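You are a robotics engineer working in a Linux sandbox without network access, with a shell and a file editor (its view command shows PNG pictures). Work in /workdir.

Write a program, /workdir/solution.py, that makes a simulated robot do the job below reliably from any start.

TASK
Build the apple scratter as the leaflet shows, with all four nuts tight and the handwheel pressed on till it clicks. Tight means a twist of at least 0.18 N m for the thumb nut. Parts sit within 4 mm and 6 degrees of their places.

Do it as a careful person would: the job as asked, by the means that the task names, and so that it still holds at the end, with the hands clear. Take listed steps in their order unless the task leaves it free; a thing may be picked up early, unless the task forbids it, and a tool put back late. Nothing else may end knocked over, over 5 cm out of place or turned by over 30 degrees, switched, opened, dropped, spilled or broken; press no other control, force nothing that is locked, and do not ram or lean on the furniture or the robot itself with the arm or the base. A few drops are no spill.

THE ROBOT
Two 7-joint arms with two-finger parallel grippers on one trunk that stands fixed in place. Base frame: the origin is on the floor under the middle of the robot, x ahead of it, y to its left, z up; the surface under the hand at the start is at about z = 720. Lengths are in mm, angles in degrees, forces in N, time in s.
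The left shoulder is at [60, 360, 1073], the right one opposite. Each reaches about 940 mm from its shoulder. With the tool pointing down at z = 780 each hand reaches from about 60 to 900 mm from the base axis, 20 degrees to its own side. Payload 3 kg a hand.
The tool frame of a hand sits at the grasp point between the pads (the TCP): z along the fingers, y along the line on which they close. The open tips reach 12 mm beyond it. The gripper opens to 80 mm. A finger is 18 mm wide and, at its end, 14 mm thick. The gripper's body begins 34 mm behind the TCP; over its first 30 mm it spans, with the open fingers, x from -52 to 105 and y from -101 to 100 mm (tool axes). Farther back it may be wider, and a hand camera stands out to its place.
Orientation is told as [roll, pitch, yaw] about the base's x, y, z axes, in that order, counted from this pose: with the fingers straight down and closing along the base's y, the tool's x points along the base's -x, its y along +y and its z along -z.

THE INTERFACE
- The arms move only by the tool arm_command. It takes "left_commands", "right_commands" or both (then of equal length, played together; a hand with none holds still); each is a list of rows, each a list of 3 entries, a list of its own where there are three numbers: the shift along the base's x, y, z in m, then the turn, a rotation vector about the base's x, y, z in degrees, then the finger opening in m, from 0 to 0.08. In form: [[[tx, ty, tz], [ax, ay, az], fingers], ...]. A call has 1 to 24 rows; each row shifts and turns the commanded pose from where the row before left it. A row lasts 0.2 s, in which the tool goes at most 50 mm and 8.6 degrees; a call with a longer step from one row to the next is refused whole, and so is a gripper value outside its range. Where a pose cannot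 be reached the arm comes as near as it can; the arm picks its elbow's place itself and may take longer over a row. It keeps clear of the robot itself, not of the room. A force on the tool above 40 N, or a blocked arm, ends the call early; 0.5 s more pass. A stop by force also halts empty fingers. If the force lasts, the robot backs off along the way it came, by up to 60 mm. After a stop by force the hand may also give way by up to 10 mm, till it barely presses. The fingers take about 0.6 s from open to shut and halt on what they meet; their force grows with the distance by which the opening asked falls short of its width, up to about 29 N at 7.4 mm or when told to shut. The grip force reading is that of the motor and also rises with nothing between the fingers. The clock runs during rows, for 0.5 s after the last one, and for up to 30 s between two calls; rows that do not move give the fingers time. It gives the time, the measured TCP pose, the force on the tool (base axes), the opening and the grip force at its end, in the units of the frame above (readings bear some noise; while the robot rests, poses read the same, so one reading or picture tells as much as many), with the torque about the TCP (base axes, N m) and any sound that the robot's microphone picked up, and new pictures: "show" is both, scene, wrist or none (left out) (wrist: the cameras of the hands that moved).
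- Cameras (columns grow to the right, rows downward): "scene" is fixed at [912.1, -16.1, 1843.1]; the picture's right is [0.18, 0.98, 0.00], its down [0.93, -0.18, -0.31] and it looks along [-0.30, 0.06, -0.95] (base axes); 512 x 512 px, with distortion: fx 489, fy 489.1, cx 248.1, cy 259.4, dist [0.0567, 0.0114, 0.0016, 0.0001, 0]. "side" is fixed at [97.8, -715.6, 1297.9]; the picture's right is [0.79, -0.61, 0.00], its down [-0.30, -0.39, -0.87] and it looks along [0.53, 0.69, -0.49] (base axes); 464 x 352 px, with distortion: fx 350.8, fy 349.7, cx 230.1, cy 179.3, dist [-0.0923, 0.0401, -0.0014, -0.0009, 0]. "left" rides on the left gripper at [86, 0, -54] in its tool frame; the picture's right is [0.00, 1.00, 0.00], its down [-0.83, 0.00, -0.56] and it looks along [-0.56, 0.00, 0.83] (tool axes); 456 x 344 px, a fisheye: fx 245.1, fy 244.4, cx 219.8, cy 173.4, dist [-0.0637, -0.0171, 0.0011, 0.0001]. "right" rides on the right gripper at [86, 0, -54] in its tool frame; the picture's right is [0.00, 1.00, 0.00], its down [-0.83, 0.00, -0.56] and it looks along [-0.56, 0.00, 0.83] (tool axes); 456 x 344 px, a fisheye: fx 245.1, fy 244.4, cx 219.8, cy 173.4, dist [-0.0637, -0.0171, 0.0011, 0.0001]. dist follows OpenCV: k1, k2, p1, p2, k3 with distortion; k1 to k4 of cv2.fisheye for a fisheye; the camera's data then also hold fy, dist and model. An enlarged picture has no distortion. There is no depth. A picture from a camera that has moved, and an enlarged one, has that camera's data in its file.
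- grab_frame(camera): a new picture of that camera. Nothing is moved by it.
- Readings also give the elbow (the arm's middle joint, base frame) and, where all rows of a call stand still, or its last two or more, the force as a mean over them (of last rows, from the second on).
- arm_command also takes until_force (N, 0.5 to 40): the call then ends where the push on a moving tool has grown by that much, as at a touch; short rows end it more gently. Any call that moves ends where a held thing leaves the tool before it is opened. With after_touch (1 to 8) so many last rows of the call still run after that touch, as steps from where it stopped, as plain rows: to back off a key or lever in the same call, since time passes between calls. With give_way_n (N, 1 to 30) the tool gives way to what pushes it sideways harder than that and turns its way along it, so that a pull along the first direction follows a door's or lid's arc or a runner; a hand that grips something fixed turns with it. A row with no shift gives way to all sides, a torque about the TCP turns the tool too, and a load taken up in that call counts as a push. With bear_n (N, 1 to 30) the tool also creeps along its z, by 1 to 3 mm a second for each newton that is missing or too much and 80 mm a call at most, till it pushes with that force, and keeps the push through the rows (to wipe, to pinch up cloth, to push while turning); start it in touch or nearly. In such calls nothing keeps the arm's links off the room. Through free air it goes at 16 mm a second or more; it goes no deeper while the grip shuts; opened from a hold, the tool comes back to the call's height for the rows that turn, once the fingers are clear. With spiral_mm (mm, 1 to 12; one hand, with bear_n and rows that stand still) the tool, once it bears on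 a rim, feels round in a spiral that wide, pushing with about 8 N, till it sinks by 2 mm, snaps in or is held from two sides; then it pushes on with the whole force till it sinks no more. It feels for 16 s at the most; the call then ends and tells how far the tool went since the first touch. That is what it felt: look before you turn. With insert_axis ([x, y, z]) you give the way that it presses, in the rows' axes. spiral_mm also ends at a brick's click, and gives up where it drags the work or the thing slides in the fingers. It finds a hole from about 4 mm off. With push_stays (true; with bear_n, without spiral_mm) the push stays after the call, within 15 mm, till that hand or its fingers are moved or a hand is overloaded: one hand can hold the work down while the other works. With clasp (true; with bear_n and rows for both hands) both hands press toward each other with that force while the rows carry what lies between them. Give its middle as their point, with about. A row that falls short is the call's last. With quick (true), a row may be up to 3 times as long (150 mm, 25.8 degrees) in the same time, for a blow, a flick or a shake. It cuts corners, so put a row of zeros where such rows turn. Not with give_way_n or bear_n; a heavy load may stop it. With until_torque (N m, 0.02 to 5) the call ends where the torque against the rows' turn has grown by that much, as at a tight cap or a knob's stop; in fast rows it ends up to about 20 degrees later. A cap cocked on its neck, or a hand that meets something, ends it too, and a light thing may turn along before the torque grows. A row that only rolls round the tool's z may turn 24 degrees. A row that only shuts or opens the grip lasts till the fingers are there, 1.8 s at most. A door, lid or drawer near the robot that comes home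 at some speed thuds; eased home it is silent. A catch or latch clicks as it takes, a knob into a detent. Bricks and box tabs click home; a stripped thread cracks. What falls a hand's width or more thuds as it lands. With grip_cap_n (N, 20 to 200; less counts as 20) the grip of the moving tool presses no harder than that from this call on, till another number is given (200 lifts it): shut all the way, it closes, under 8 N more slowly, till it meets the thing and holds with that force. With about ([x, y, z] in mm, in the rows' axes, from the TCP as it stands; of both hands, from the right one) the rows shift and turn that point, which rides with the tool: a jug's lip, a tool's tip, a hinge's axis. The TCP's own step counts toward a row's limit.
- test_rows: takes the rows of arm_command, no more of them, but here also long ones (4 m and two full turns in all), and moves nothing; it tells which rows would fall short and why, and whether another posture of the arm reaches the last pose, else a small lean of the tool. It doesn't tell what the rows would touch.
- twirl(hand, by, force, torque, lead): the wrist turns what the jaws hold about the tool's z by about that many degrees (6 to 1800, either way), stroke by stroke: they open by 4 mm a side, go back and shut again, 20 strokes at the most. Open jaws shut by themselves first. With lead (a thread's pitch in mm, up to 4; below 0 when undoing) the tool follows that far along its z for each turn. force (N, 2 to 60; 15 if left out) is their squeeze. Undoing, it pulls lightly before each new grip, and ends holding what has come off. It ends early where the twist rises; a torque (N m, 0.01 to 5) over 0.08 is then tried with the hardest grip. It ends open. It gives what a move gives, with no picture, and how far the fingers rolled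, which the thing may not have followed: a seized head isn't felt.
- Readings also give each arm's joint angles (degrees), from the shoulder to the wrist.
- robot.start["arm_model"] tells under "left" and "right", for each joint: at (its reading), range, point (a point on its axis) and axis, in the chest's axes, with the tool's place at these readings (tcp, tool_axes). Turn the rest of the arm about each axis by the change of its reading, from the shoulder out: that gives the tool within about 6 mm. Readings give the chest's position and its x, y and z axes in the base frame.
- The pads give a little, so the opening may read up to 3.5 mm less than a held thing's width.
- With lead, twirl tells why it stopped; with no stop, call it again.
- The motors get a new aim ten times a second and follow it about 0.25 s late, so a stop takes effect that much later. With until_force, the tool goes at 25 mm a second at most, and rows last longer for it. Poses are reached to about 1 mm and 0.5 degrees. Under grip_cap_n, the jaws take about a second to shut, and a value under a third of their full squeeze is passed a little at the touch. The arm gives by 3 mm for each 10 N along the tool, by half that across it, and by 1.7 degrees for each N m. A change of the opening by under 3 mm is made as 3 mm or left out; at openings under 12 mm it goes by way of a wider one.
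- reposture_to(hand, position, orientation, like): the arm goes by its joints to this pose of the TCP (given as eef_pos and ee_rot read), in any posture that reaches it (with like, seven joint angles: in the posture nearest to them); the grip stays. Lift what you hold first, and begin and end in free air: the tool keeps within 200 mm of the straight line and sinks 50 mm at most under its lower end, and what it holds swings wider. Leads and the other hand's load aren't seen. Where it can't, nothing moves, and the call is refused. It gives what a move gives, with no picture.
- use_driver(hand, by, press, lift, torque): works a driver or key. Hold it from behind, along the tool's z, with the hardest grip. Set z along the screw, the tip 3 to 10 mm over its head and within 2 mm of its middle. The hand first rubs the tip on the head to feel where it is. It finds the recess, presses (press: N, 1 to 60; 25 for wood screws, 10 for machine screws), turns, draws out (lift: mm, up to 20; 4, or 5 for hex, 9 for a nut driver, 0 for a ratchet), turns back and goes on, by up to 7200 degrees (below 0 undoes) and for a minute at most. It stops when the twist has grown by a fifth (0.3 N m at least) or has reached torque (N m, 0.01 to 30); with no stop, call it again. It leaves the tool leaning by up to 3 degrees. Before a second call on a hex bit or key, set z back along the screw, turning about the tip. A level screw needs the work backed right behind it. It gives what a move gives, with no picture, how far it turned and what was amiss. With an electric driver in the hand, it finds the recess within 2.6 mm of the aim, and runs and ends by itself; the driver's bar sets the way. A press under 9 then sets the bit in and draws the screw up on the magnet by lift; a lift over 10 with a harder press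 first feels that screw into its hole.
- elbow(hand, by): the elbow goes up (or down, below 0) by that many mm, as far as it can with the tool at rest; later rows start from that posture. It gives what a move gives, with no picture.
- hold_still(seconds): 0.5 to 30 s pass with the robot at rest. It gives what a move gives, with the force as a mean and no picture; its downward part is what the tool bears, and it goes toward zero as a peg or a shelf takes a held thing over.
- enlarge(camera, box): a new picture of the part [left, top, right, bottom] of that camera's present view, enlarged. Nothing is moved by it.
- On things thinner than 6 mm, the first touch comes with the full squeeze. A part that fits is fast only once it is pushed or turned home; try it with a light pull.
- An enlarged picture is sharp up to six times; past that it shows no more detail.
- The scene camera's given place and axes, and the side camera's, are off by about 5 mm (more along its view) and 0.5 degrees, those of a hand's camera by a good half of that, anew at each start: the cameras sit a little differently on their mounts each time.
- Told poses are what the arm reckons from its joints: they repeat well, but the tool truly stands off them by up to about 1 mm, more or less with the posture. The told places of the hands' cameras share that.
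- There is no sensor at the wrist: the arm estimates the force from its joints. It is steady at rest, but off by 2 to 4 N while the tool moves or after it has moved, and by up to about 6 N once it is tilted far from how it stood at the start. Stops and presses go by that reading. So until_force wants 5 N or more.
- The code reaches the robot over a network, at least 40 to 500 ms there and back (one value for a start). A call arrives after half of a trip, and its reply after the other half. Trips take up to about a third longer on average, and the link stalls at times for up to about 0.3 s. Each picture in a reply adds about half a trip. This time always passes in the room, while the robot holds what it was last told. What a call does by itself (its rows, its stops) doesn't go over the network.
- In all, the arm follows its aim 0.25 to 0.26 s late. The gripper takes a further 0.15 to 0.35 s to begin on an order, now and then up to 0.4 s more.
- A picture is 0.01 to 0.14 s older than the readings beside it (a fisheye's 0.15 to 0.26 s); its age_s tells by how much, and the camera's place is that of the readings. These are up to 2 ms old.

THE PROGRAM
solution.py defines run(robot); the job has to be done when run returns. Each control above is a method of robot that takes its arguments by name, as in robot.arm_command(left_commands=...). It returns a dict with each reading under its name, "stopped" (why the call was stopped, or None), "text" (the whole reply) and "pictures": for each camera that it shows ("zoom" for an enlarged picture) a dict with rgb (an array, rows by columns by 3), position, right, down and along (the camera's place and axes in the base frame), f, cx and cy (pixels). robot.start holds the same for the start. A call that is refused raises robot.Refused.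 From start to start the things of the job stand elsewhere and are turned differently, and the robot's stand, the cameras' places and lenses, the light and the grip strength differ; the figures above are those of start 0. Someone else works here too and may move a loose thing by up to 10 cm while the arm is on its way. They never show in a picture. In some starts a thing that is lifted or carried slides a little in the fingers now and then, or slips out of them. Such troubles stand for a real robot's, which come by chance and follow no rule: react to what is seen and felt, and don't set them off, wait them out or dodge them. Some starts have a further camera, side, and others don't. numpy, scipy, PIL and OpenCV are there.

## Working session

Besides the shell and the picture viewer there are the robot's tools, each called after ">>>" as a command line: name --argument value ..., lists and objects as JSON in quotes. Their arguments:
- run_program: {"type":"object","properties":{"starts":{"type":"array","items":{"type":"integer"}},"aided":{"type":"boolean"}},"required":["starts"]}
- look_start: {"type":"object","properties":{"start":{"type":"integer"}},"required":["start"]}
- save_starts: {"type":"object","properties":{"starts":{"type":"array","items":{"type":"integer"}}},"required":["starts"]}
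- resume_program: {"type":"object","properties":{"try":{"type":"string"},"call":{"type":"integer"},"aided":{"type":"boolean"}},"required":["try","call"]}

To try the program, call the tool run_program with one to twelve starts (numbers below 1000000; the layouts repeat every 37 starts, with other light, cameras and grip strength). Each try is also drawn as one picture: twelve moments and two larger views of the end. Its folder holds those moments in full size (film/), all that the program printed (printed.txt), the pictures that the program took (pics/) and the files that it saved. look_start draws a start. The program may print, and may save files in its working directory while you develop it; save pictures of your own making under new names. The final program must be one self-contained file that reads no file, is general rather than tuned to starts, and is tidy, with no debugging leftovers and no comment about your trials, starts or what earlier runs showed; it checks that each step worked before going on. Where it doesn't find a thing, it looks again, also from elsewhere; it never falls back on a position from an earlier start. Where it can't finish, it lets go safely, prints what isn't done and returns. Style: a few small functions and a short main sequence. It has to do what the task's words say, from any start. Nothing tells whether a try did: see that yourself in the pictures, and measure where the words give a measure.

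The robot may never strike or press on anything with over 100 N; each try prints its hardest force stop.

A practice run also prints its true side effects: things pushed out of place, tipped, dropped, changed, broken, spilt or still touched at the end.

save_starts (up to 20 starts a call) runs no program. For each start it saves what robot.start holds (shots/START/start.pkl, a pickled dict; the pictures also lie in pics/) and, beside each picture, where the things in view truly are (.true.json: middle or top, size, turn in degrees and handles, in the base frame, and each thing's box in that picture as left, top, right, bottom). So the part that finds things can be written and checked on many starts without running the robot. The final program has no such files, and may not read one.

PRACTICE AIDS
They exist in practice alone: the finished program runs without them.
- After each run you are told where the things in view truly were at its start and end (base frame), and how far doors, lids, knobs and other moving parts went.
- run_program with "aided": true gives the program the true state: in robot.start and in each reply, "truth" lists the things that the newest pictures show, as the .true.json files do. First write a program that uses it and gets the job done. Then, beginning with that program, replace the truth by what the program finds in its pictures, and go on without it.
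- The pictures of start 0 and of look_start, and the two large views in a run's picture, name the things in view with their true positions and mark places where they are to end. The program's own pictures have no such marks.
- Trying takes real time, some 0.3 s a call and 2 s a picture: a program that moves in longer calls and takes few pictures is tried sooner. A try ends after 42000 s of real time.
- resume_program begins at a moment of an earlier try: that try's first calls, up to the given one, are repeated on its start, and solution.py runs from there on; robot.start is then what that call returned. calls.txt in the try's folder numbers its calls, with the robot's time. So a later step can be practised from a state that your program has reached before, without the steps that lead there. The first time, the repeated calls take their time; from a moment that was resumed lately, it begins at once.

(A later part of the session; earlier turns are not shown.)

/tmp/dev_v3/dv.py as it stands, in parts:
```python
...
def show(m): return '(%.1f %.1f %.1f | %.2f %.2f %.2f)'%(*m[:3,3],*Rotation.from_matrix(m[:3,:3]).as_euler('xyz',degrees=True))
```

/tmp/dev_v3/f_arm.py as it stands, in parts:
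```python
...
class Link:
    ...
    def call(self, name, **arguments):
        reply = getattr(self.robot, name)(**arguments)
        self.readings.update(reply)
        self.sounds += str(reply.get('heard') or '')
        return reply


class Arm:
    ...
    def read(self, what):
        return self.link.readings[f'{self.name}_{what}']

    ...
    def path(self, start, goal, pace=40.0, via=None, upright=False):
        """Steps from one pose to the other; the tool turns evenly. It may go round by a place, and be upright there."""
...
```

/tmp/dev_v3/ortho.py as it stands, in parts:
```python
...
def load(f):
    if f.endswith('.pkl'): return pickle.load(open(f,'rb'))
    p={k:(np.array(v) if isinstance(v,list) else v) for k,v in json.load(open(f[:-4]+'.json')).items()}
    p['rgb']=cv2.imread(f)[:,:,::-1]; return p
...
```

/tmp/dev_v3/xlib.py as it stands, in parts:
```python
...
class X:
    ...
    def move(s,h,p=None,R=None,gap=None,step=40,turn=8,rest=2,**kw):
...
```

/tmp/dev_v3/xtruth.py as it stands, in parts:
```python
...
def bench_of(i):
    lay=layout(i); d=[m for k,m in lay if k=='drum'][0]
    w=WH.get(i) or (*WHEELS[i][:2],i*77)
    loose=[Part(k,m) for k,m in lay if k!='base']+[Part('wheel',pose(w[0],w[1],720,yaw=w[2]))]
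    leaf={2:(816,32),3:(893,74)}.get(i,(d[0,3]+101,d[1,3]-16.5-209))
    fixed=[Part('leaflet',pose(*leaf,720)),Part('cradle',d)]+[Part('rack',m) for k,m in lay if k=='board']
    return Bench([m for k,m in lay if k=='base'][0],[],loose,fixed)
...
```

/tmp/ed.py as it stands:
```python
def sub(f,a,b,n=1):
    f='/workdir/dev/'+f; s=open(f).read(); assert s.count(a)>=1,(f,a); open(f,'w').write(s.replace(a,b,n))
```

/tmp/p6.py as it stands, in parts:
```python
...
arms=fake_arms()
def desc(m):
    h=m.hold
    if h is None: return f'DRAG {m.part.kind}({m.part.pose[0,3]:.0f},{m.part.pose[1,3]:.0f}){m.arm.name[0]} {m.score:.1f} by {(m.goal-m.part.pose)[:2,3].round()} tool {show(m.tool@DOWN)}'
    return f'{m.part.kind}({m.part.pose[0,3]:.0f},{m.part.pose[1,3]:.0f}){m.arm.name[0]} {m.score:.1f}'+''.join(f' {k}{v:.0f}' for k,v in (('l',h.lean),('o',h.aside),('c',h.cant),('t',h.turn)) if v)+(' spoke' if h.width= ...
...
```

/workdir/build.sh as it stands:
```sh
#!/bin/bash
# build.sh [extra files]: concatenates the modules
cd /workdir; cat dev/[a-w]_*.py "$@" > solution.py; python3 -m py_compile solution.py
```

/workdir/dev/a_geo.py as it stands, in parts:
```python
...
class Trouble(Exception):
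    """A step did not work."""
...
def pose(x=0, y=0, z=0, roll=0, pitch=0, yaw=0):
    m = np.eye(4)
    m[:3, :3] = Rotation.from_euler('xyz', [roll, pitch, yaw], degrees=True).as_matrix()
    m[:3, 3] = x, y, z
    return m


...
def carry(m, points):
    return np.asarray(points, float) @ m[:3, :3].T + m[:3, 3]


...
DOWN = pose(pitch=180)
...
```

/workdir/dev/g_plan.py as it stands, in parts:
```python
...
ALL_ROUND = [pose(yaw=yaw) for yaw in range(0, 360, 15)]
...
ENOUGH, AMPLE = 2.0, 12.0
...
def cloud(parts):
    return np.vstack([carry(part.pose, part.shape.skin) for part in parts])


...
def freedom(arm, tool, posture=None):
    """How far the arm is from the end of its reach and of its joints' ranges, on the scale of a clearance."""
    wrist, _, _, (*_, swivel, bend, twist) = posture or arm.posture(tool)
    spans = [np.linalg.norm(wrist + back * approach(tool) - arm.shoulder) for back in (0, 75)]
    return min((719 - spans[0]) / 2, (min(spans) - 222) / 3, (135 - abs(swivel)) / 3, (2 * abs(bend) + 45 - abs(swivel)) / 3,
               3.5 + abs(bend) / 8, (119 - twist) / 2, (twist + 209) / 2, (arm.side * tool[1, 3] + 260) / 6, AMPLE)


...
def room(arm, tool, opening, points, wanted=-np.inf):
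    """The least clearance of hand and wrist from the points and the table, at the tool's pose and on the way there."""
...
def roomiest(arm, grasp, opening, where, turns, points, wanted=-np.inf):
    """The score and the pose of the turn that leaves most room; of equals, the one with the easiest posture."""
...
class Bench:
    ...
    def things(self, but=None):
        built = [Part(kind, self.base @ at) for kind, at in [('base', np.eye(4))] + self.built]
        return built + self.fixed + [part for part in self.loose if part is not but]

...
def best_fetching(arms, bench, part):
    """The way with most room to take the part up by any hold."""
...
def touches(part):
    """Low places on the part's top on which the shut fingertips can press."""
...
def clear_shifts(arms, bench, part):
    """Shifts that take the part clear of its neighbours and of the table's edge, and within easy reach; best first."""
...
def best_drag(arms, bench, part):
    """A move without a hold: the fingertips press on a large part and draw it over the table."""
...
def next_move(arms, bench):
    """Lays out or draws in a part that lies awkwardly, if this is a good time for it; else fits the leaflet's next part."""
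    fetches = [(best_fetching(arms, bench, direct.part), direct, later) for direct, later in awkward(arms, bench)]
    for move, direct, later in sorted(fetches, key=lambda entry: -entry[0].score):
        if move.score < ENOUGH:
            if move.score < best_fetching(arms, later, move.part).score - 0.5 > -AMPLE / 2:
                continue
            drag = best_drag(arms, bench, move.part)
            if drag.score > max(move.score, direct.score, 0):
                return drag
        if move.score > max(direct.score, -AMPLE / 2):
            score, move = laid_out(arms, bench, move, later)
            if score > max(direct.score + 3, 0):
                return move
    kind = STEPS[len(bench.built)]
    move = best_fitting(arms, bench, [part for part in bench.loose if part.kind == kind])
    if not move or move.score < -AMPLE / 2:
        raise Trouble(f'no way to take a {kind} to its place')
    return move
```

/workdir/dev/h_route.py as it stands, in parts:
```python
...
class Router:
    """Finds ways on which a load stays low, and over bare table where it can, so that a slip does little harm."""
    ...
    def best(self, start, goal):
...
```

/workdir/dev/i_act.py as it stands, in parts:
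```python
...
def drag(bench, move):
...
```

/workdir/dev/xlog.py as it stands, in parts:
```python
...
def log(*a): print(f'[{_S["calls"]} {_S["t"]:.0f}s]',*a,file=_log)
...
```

```bash
cd /workdir && cat dev/dv.py dev/xtruth.py; ls runs/026_start75 | head -50; cat > /tmp/d1.py <<'E'
exec(open('/tmp/p6.py').read())
b=bench_of(26)
w=[p for p in b.loose if p.kind=='wheel'][0]
print(show(w.pose),[(p.kind,p.pose[:2,3].round()) for p in b.things() if np.linalg.norm((p.pose-w.pose)[:2,3])<220])
print(touches(w).round())
print([s.round() for s in clear_shifts(arms,b,w)[:8]])
print(desc(best_fetching(arms,b,w)))
print(desc(best_drag(arms,b,w)))
E
python3 /tmp/d1.py
```

```text
import glob,pickle,json,sys,time,os
for _f in sorted(glob.glob('/workdir/dev/[a-w]_*.py')): exec(compile(open(_f).read(),_f,'exec'))
np.set_printoptions(suppress=True,precision=2,linewidth=200)
def load(f):
    if f.endswith('.pkl'): return pickle.load(open(f,'rb'))
    p={k:(np.array(v) if isinstance(v,list) else v) for k,v in json.load(open(f[:-4]+'.json')).items()}
    p['rgb']=cv2.imread(f)[:,:,::-1]; return p
def tile(ims,cols,out='/tmp/a.png'):
    H=max(i.shape[0] for i in ims);W=max(i.shape[1] for i in ims)
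    o=np.zeros((H*((len(ims)+cols-1)//cols),W*cols,3),np.uint8)
    for k,i in enumerate(ims): o[k//cols*H:k//cols*H+i.shape[0],k%cols*W:k%cols*W+i.shape[1]]=i
    cv2.imwrite(out,o)
def draw(view,items,others=(),scale=1,label='',gamma=0.75):
    im=(255*(view.rgb[:,:,::-1]/255)**gamma).astype(np.uint8).copy()
    if scale!=1: im=cv2.resize(im,None,fx=scale,fy=scale,interpolation=cv2.INTER_CUBIC)
    for e in gather([view],items,others,2):
        w=e.nearest(np.zeros(e.count),max(0.4,e.pixel))[1]
        for q,k in zip((view.project(e.points)+.5)*scale-.5,w):
            cv2.circle(im,(int(q[0]*16),int(q[1]*16)),14,(255,255,0) if k>.4 else (255,0,255),-1,cv2.LINE_AA,4)
    cv2.putText(im,label,(3,14),0,.45,(0,255,255))
    return im
def ortho(view,frame,half,size=540,grid=10,label='',gamma=0.7):
    s=size/(2*half); u=(np.arange(size)+.5)/s-half
    U,V=np.meshgrid(u,-u)
    im=view.sample(carry(frame,np.dstack([U,V,0*U])))[:,:,::-1]
    im=np.clip(255*(im/255.)**gamma,0,255).astype(np.uint8).copy()
    for g in np.arange(-(half//grid)*grid,half+1,grid):
        for g2 in np.arange(-(half//grid)*grid,half+1,grid):
            cv2.circle(im,(int((g+half)*s),int((g2+half)*s)),1,(255,255,0) if g and g2 else (255,0,255),-1)
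        if g%(2*grid)==0:
            cv2.putText(im,'%d'%g,(int((g+half)*s)-8,size-3),0,.35,(0,255,255)); cv2.putText(im,'%d'%g,(0,int((half-g)*s)+3),0,.35,(0,255,255))
    cv2.putText(im,label,(30,14),0,.5,(0,0,255))
    return im
def show(m): return '(%.1f %.1f %.1f | %.2f %.2f %.2f)'%(*m[:3,3],*Rotation.from_matrix(m[:3,:3]).as_euler('xyz',degrees=True))
NAMES={'scratter base':'base','pulp dish':'dish','oak cheek':'cheek','top rail':'rail','bronze bush':'bush','breast board':'board','studded drum':'drum','green hopper':'hopper','thumb nut':'nut','red handwheel':'wheel'}
def layout(i):
    seen={}
    for f in glob.glob(f'/workdir/shots/{i}/pics/*.true.json'):
        for t in json.load(open(f))['things']: seen[(t['name'],tuple(t['centre']))]=t
    out=[]
    for t in seen.values():
        k=NAMES[t['name']]
        out.append((k,pose(t['centre'][0],t['centre'][1]+16.5,758,yaw=-90) if k=='drum' else pose(*t['centre'][:2],t['foot_top_z'][0],yaw=t['yaw'])))
    return out
def start(i): return pickle.load(open(f'/workdir/shots/{i}/start.pkl','rb'))
SURVEYED=sorted(int(f.split('start')[1].split('/')[0]) for f in glob.glob('/workdir/runs/01[78]_start*/views.pkl'))
def survey(i,calibrated=True):
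    o=pickle.load(open(glob.glob(f'/workdir/runs/01[78]_start{i}/views.pkl')[0],'rb'))
    mounts={h:Item([],np.eye(4),(3,3,3,.4,.4,.4)) for h in HANDS}
    views=[View(v['picture'],mounts[v['hand']],v['gap']) for v in o]
    for v,r in zip(views,o): v.tag,v.hand=r['tag'],r['hand']
    if calibrated:
        lay=layout(i); b=single('base',[m for k,m in lay if k=='base'][0],(3,3,0,0,0,3))
        refine([v for v in views if v.tag=='cal'],[b],[(SHAPES[k],m) for k,m in lay if k=='cheek'],list(mounts.values()),rounds=(5,4,3,2,1.5,1,.7))
    return views,mounts
WHEELS=pickle.load(open('/tmp/wheels.pkl','rb')); WH={0:(811,-305,-126),1:(814,-366,122),2:(830,-285,-9),3:(885,-255,125),5:(849,-198,115),6:(797,-452,34),7:(781,-230,62),9:(864,-229,-132),11:(813,-325,96),14:(942,-252,-84),16:(803,-402,-81),22:(807,-343,128),26:(941,-370,144),33:(665,-210,-81)}
def bench_of(i):
    lay=layout(i); d=[m for k,m in lay if k=='drum'][0]
    w=WH.get(i) or (*WHEELS[i][:2],i*77)
    loose=[Part(k,m) for k,m in lay if k!='base']+[Part('wheel',pose(w[0],w[1],720,yaw=w[2]))]
    leaf={2:(816,32),3:(893,74)}.get(i,(d[0,3]+101,d[1,3]-16.5-209))
    fixed=[Part('leaflet',pose(*leaf,720)),Part('cradle',d)]+[Part('rack',m) for k,m in lay if k=='board']
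    return Bench([m for k,m in lay if k=='base'][0],[],loose,fixed)
def fake_arms():
    class Rb: start=start(1)
    link=Link(Rb()); return [Arm(link,h) for h in HANDS]
best_1021.jpg
best_1037.jpg
best_1050.jpg
best_1087.jpg
best_1100.jpg
best_1115.jpg
best_1154.jpg
best_1169.jpg
best_1182.jpg
best_1221.jpg
best_1236.jpg
best_1251.jpg
best_1289.jpg
best_1303.jpg
best_1342.jpg
best_1357.jpg
best_1397.jpg
best_1412.jpg
best_1424.jpg
best_1461.jpg
best_1479.jpg
best_1493.jpg
best_448.jpg
best_538.jpg
best_551.jpg
best_566.jpg
best_601.jpg
best_615.jpg
best_629.jpg
best_711.jpg
best_725.jpg
best_738.jpg
best_774.jpg
best_787.jpg
best_825.jpg
best_840.jpg
best_855.jpg
best_890.jpg
best_904.jpg
best_917.jpg
best_954.jpg
best_968.jpg
best_983.jpg
calls.txt
close_1021.pkl
close_1037.pkl
close_1050.pkl
close_1087.pkl
close_1100.pkl
close_1115.pkl
(941.0 -370.0 720.0 | 0.00 0.00 144.00) [('bush', array([ 797., -229.])), ('wheel', array([ 941., -370.]))]
[[ 908. -410.  730.]
 [ 908. -395.  730.]
 [ 890. -362.  730.]
 [ 935. -422.  730.]
 [ 914. -389.  730.]
 [ 935. -380.  746.]
 [ 935. -371.  746.]
 [ 929. -323.  730.]
 [ 935. -320.  730.]
 [ 953. -407.  730.]
 [ 950. -398.  730.]
 [ 938. -380.  746.]
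 [ 941. -371.  746.]
 [ 950. -341.  730.]
 [ 944. -320.  730.]
 [ 977. -407.  730.]
 [ 986. -395.  730.]
 [ 977. -371.  730.]
 [ 983. -341.  730.]
 [ 995. -374.  730.]]
[array([-106.,   28.,    0.]), array([-75.,   0.,   0.]), array([-95.,  55.,   0.]), array([-72.,  19.,   0.]), array([-110.,    0.,    0.]), array([-72., -19.,   0.]), array([-65., -38.,   0.]), array([-65.,  37.,   0.])]
wheel(941,-370)r -21.1 l30
DRAG wheel(941,-370)r 0.3 by [-72.  19.] tool (939.9 -370.7 760.4 | 0.00 42.00 180.00)
```

```bash
cd /workdir && cat >> /tmp/d1.py <<'E'
points, own = cloud(b.things(but=w)), cloud([w])
for place in touches(w)[:6]:
  for lean in (0,15,30,42):
    tips = pose(pitch=lean) @ DOWN @ pose(9 * bool(lean), 0, -12)
    score, at = roomiest(arms[1], tips, 0, pose(*place), ALL_ROUND, np.vstack([points, own[own[:, 2] > place[2] + 14]]), -30)
    print(place,lean,round(score,1),show(at@tips@DOWN),round(freedom(arms[1],at@tips),1))
print(carry(w.pose,(49.5,0,40)))
E
python3 /tmp/d1.py | tail -26
```

```text
DRAG wheel(941,-370)r 0.3 by [-72.  19.] tool (939.9 -370.7 760.4 | 0.00 42.00 180.00)
[ 908.2 -409.7  730.5] 0 -inf (908.2 -409.7 742.5 | 0.00 -0.00 0.00) -26.3
[ 908.2 -409.7  730.5] 15 -inf (902.6 -409.7 744.4 | 0.00 15.00 0.00) -50.2
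[ 908.2 -409.7  730.5] 30 3.6 (910.0 -409.7 745.4 | 0.00 30.00 180.00) 5.9
[ 908.2 -409.7  730.5] 42 6.6 (907.0 -410.4 745.4 | 0.00 42.00 -150.00) 6.8
[ 908.2 -394.7  730.5] 0 -inf (908.2 -394.7 742.5 | 0.00 -0.00 0.00) -25.9
[ 908.2 -394.7  730.5] 15 -18.7 (913.8 -394.7 744.4 | 0.00 15.00 180.00) -6.4
[ 908.2 -394.7  730.5] 30 3.6 (910.0 -394.7 745.4 | 0.00 30.00 180.00) 5.9
[ 908.2 -394.7  730.5] 42 6.5 (907.0 -395.4 745.4 | 0.00 42.00 -150.00) 6.7
[ 890.2 -361.7  730.5] 0 -inf (890.2 -361.7 742.5 | 0.00 -0.00 0.00) -16.7
[ 890.2 -361.7  730.5] 15 -9.6 (895.6 -360.3 744.4 | 0.00 15.00 -165.00) 2.1
[ 890.2 -361.7  730.5] 30 0.4 (891.1 -360.1 745.4 | 0.00 30.00 -120.00) 0.6
[ 890.2 -361.7  730.5] 42 1.5 (889.5 -362.9 745.4 | 0.00 42.00 -120.00) 3.2
[ 935.2 -421.7  730.5] 0 -inf (935.2 -421.7 742.5 | 0.00 -0.00 0.00) -40.0
[ 935.2 -421.7  730.5] 15 -inf (929.6 -421.7 744.4 | 0.00 15.00 0.00) -63.9
[ 935.2 -421.7  730.5] 30 -15.6 (937.0 -421.7 745.4 | 0.00 30.00 180.00) -3.3
[ 935.2 -421.7  730.5] 42 -14.1 (934.0 -422.4 745.4 | 0.00 42.00 -150.00) -1.8
[ 914.2 -388.7  730.5] 0 -inf (914.2 -388.7 742.5 | 0.00 -0.00 0.00) -28.8
[ 914.2 -388.7  730.5] 15 -inf (908.6 -388.7 744.4 | 0.00 15.00 0.00) -52.7
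[ 914.2 -388.7  730.5] 30 0.6 (916.0 -388.7 745.4 | 0.00 30.00 180.00) 6.1
[ 914.2 -388.7  730.5] 42 6.5 (913.0 -389.4 745.4 | 0.00 42.00 -150.00) 6.7
[ 935.2 -379.7  745.5] 0 -inf (935.2 -379.7 757.5 | 0.00 -0.00 0.00) -37.9
[ 935.2 -379.7  745.5] 15 -inf (929.6 -379.7 759.4 | 0.00 15.00 0.00) -62.2
[ 935.2 -379.7  745.5] 30 -12.6 (937.0 -379.7 760.4 | 0.00 30.00 180.00) -0.4
[ 935.2 -379.7  745.5] 42 2.3 (933.9 -379.7 760.4 | 0.00 42.00 180.00) 4.4
[ 900.95 -340.9   760.  ]
```

```bash
cd /workdir && cat > /tmp/d2.py <<'E'
exec(open('/tmp/p6.py').read())
b=bench_of(26)
w=[p for p in b.loose if p.kind=='wheel'][0]
points, own = cloud(b.things(but=w)), cloud([w])
shifts=clear_shifts(arms,b,w)[:8]
for place in touches(w)[[0,1,2,6]]:
  for lean in (30,42):
    tips = pose(pitch=lean) @ DOWN @ pose(9 * bool(lean), 0, -12)
    score, at = roomiest(arms[1], tips, 0, pose(*place), ALL_ROUND, np.vstack([points, own[own[:, 2] > place[2] + 14]]), 0)
    tool=at@tips
    print(place,lean,round(score,1),show(tool@DOWN),[[round(room(arms[1], pose(*k * shift) @ tool, 0, points),1) for k in (0.5, 1)] for shift in shifts[:4]])
print([(p.kind,p.pose[:2,3].round()) for p in b.things() if np.linalg.norm((p.pose-w.pose)[:2,3])<400])
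E
python3 /tmp/d2.py | tail -26
```

```text
[ 908.2 -409.7  730.5] 30 3.6 (910.0 -409.7 745.4 | 0.00 30.00 180.00) [[np.float64(4.4), np.float64(-15.6)], [np.float64(4.8), np.float64(-12.1)], [np.float64(4.5), np.float32(-20.1)], [np.float64(4.8), np.float32(-14.6)]]
[ 908.2 -409.7  730.5] 42 6.6 (907.0 -410.4 745.4 | 0.00 42.00 -150.00) [[np.float64(-12.5), np.float32(-23.9)], [np.float32(5.4), np.float64(-12.8)], [np.float64(1.6), np.float32(-22.0)], [np.float64(4.9), np.float32(-17.6)]]
[ 908.2 -394.7  730.5] 30 3.6 (910.0 -394.7 745.4 | 0.00 30.00 180.00) [[np.float64(4.4), np.float64(-15.7)], [np.float64(4.8), np.float32(-16.8)], [np.float64(4.5), np.float64(-15.7)], [np.float64(4.8), np.float32(-11.0)]]
[ 908.2 -394.7  730.5] 42 6.5 (907.0 -395.4 745.4 | 0.00 42.00 -150.00) [[np.float64(-20.9), np.float32(-23.7)], [np.float64(4.3), np.float32(-19.2)], [np.float64(-13.8), np.float32(-21.2)], [np.float64(3.8), np.float32(-16.0)]]
[ 890.2 -361.7  730.5] 30 0.4 (891.1 -360.1 745.4 | 0.00 30.00 -120.00) [[np.float32(-18.0), np.float32(-19.6)], [np.float32(-10.2), np.float32(-18.0)], [np.float32(-10.3), np.float32(-15.3)], [np.float32(-8.4), np.float32(-18.4)]]
[ 890.2 -361.7  730.5] 42 1.5 (889.5 -362.9 745.4 | 0.00 42.00 -120.00) [[np.float32(-23.2), np.float32(-23.4)], [np.float32(-18.6), np.float32(-23.6)], [np.float32(-20.3), np.float32(-23.7)], [np.float32(-17.2), np.float32(-23.2)]]
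[ 935.2 -370.7  745.5] 30 -12.5 (937.0 -370.7 760.4 | 0.00 30.00 180.00) [[np.float64(5.1), np.float32(1.6)], [np.float64(5.5), np.float64(4.6)], [np.float64(5.2), np.float64(4.2)], [np.float64(5.6), np.float64(4.6)]]
[ 935.2 -370.7  745.5] 42 1.9 (933.9 -370.7 760.4 | 0.00 42.00 180.00) [[np.float64(4.2), np.float32(-17.7)], [np.float64(-14.1), np.float32(3.9)], [np.float64(1.5), np.float32(-6.3)], [np.float64(3.8), np.float64(4.7)]]
[('leaflet', array([942., -50.])), ('rail', array([ 704., -164.])), ('bush', array([ 797., -229.])), ('hopper', array([ 692., -376.])), ('nut', array([834., -25.])), ('nut', array([ 829., -163.])), ('wheel', array([ 941., -370.]))]
```

```bash
cd /workdir && exec 2>&1; python3 - <<'E'
exec(open('/tmp/ed.py').read())
sub('g_plan.py','''            drag = best_drag(arms, bench, move.part)
            if drag.score''','''            drag = best_drag(arms, bench, move.part)
            if max(move.score, drag.score, 0) < min(ENOUGH, best_drag(arms, later, move.part).score - 0.5):
                continue
            if drag.score''')
E
python3 /tmp/p6.py 26 14 15; grep -h -B1 -A0 "TROUBLE" runs/02[2356]_start*/log.txt | grep STOP | grep -v "as much as was asked" | sed 's/heard/\n     /' | grep -v "^     " | cut -c1-170 | head -50
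```

```text
26  r n @0[nut(914,249)l 4.4 l-26 o24 c3] @0[nut(834,-25)r 1.3 l-15 c8] @11[DRAG wheel(941,-370)r 2.0 by [-110.    0.] tool (910.0 -394.7 745.4 | 0.00 30.00 180.00)] 88s/6
14  n n b @0[nut(812,18)r 3.2 l40] @0[DRAG wheel(942,-252)r 3.0 by [-72. -19.] tool (894.6 -250.0 745.4 | 0.00 30.00 150.00)] w 32s/4
15  r @0[DRAG wheel(932,-237)r 4.4 by [-53. -53.] tool (894.2 -271.8 745.4 | 0.00 30.00 150.00)] w @0[nut(874,43)l -1.0 l31 o21 c-4] 28s/6
[309 593s]       arm_command in ['pick', 'must_go'] STOP stopped in row 5 (left hand): the held thing left the tool; the commanded pose is now the measured one 
[425 800s]       arm_command in ['pick', 'must_go'] STOP stopped in row 7 (left hand): the held thing left the tool; the commanded pose is now the measured one 
[975 2216s]       arm_command in ['travel', 'must_go'] STOP stopped in row 24 (right hand): the held thing left the tool; the commanded pose is now the measured one 
[181 362s]       arm_command in ['travel', 'must_go'] STOP stopped in row 11 (left hand): the held thing left the tool; the commanded pose is now the measured one 
[534 988s]       arm_command in ['travel', 'must_go'] STOP stopped in row 4 (left hand): the held thing left the tool; the commanded pose is now the measured one 
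[648 1204s]       arm_command in ['pick', 'must_go'] STOP stopped in row 6 (right hand): the held thing left the tool; the commanded pose is now the measured one 
[131 268s]       arm_command in ['travel', 'must_go'] STOP stopped in row 14 (right hand): the held thing left the tool; the commanded pose is now the measured one 
[817 1696s]       arm_command in ['pick', 'descend'] STOP stopped in row 7 (left hand): the arm was blocked (forearm on something outside); the commanded pose is now the 
[854 1767s]       arm_command in ['pick', 'descend'] STOP stopped in row 7 (left hand): the arm was blocked (forearm on something outside); the commanded pose is now the 
[891 1830s]       arm_command in ['pick', 'descend'] STOP stopped in row 8 (left hand): the arm was blocked (forearm on something outside); the commanded pose is now the 
[1015 2130s]       arm_command in ['travel', 'must_go'] STOP stopped in row 8 (right hand): the held thing left the tool; the commanded pose is now the measured one 
[797 1699s]       arm_command in ['travel', 'must_go'] STOP stopped in row 7 (left hand): the held thing left the tool; the commanded pose is now the measured one 
[76 135s]       arm_command in ['travel', 'must_go'] STOP stopped in row 7 (left hand): the held thing left the tool; the commanded pose is now the measured one 
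[225 440s]       arm_command in ['travel', 'must_go'] STOP stopped in row 24 (left hand): the held thing left the tool; the commanded pose is now the measured one 
[408 881s]       arm_command in ['travel', 'must_go'] STOP stopped in row 16 (left hand): the held thing left the tool; the commanded pose is now the measured one 
[500 1086s]       arm_command in ['travel', 'must_go'] STOP stopped in row 13 (right hand): the held thing left the tool; the commanded pose is now the measured one 
[365 795s]       arm_command in ['travel', 'must_go'] STOP stopped in row 4 (right hand): the held thing left the tool; the commanded pose is now the measured one 
[610 1283s]       arm_command in ['travel', 'must_go'] STOP stopped in row 5 (right hand): the held thing left the tool; the commanded pose is now the measured one 
[886 2043s]       arm_command in ['travel', 'must_go'] STOP stopped in row 7 (left hand): the held thing left the tool; the commanded pose is now the measured one 
[1087 2641s]       arm_command in ['aim', 'settle'] STOP stopped in row 5 (right hand): the arm was blocked; the commanded pose is now the measured one 
[72 151s]       arm_command in ['back_off', 'must_go'] STOP stopped in row 7 (right hand): the held thing left the tool; the commanded pose is now the measured one 
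[126 278s]       arm_command in ['travel', 'must_go'] STOP stopped in row 21 (right hand): the held thing left the tool; the commanded pose is now the measured one 
[364 778s]       arm_command in ['back_off', 'must_go'] STOP stopped in row 8 (right hand): the held thing left the tool; the commanded pose is now the measured one 
[445 933s]       arm_command in ['travel', 'must_go'] STOP stopped in row 5 (left hand): the held thing left the tool; the commanded pose is now the measured one 
[340 683s]       arm_command in ['travel', 'must_go'] STOP stopped in row 7 (left hand): the held thing left the tool; the commanded pose is now the measured one 
[756 1591s]       arm_command in ['travel', 'must_go'] STOP stopped in row 10 (right hand): the held thing left the tool; the commanded pose is now the measured one 
[87 172s]       arm_command in ['travel', 'must_go'] STOP stopped in row 6 (left hand): the held thing left the tool; the commanded pose is now the measured one 
[937 1793s]       arm_command in ['travel', 'must_go'] STOP stopped in row 9 (right hand): the held thing left the tool; the commanded pose is now the measured one 
[183 451s]       arm_command in ['descend', 'settle'] STOP stopped in row 4 (right hand): the arm was blocked; the commanded pose is now the measured one 
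[245 620s]       arm_command in ['descend', 'settle'] STOP stopped in row 2 (right hand): the arm was blocked; the commanded pose is now the measured one 
```

```bash
cd /workdir && cat > dev/xdrop.py <<'E'


RATE=dict(dish=.25,cheek=.4,bush=.15,board=.25,drum=.7,rail=.25,hopper=.6,nut=.1,wheel=.6)
_rng=None; _dropped=collections.Counter()
_travel=travel
def travel(arm,bench,goal):
    global _rng
    if _rng is None: _rng=np.random.default_rng(int(abs(bench.base[0,3]*7+bench.base[1,3]*13)))
    k=arm.load and arm.load.kind
    if not k or _dropped[k] or _S['t']>4200 or _rng.random()>RATE[k] or any(f.name=='put_back' for f in traceback.extract_stack()): return _travel(arm,bench,goal)
    _dropped[k]+=1
    router=Router(arm,bench); poses=[arm.tool]
    for p in router.best(arm.tool,goal): poses+=arm.path(poses[-1],p,router.pace)
    n=int(min(len(poses)-3,_rng.integers(2,22))); n=max(n,1)
    rows=arm.rows(poses[1:n+3])
    for r in rows[-2:]: r[2]=min(80,arm.load.gap+12)/1000
    arm.link.call('arm_command',**{arm.name+'_commands':rows}); arm.opening=min(80,arm.load.gap+12)
    log('SLIP',k,n,show(poses[n]@arm.load.grip)); print('SLIP',k,flush=True)
    arm.link.call('hold_still',seconds=1); arm.opening=0; arm.load=None
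    raise Trouble('harness slip')
E
./build.sh dev/xlog.py dev/xdrop.py
```

```text
(no output)
```

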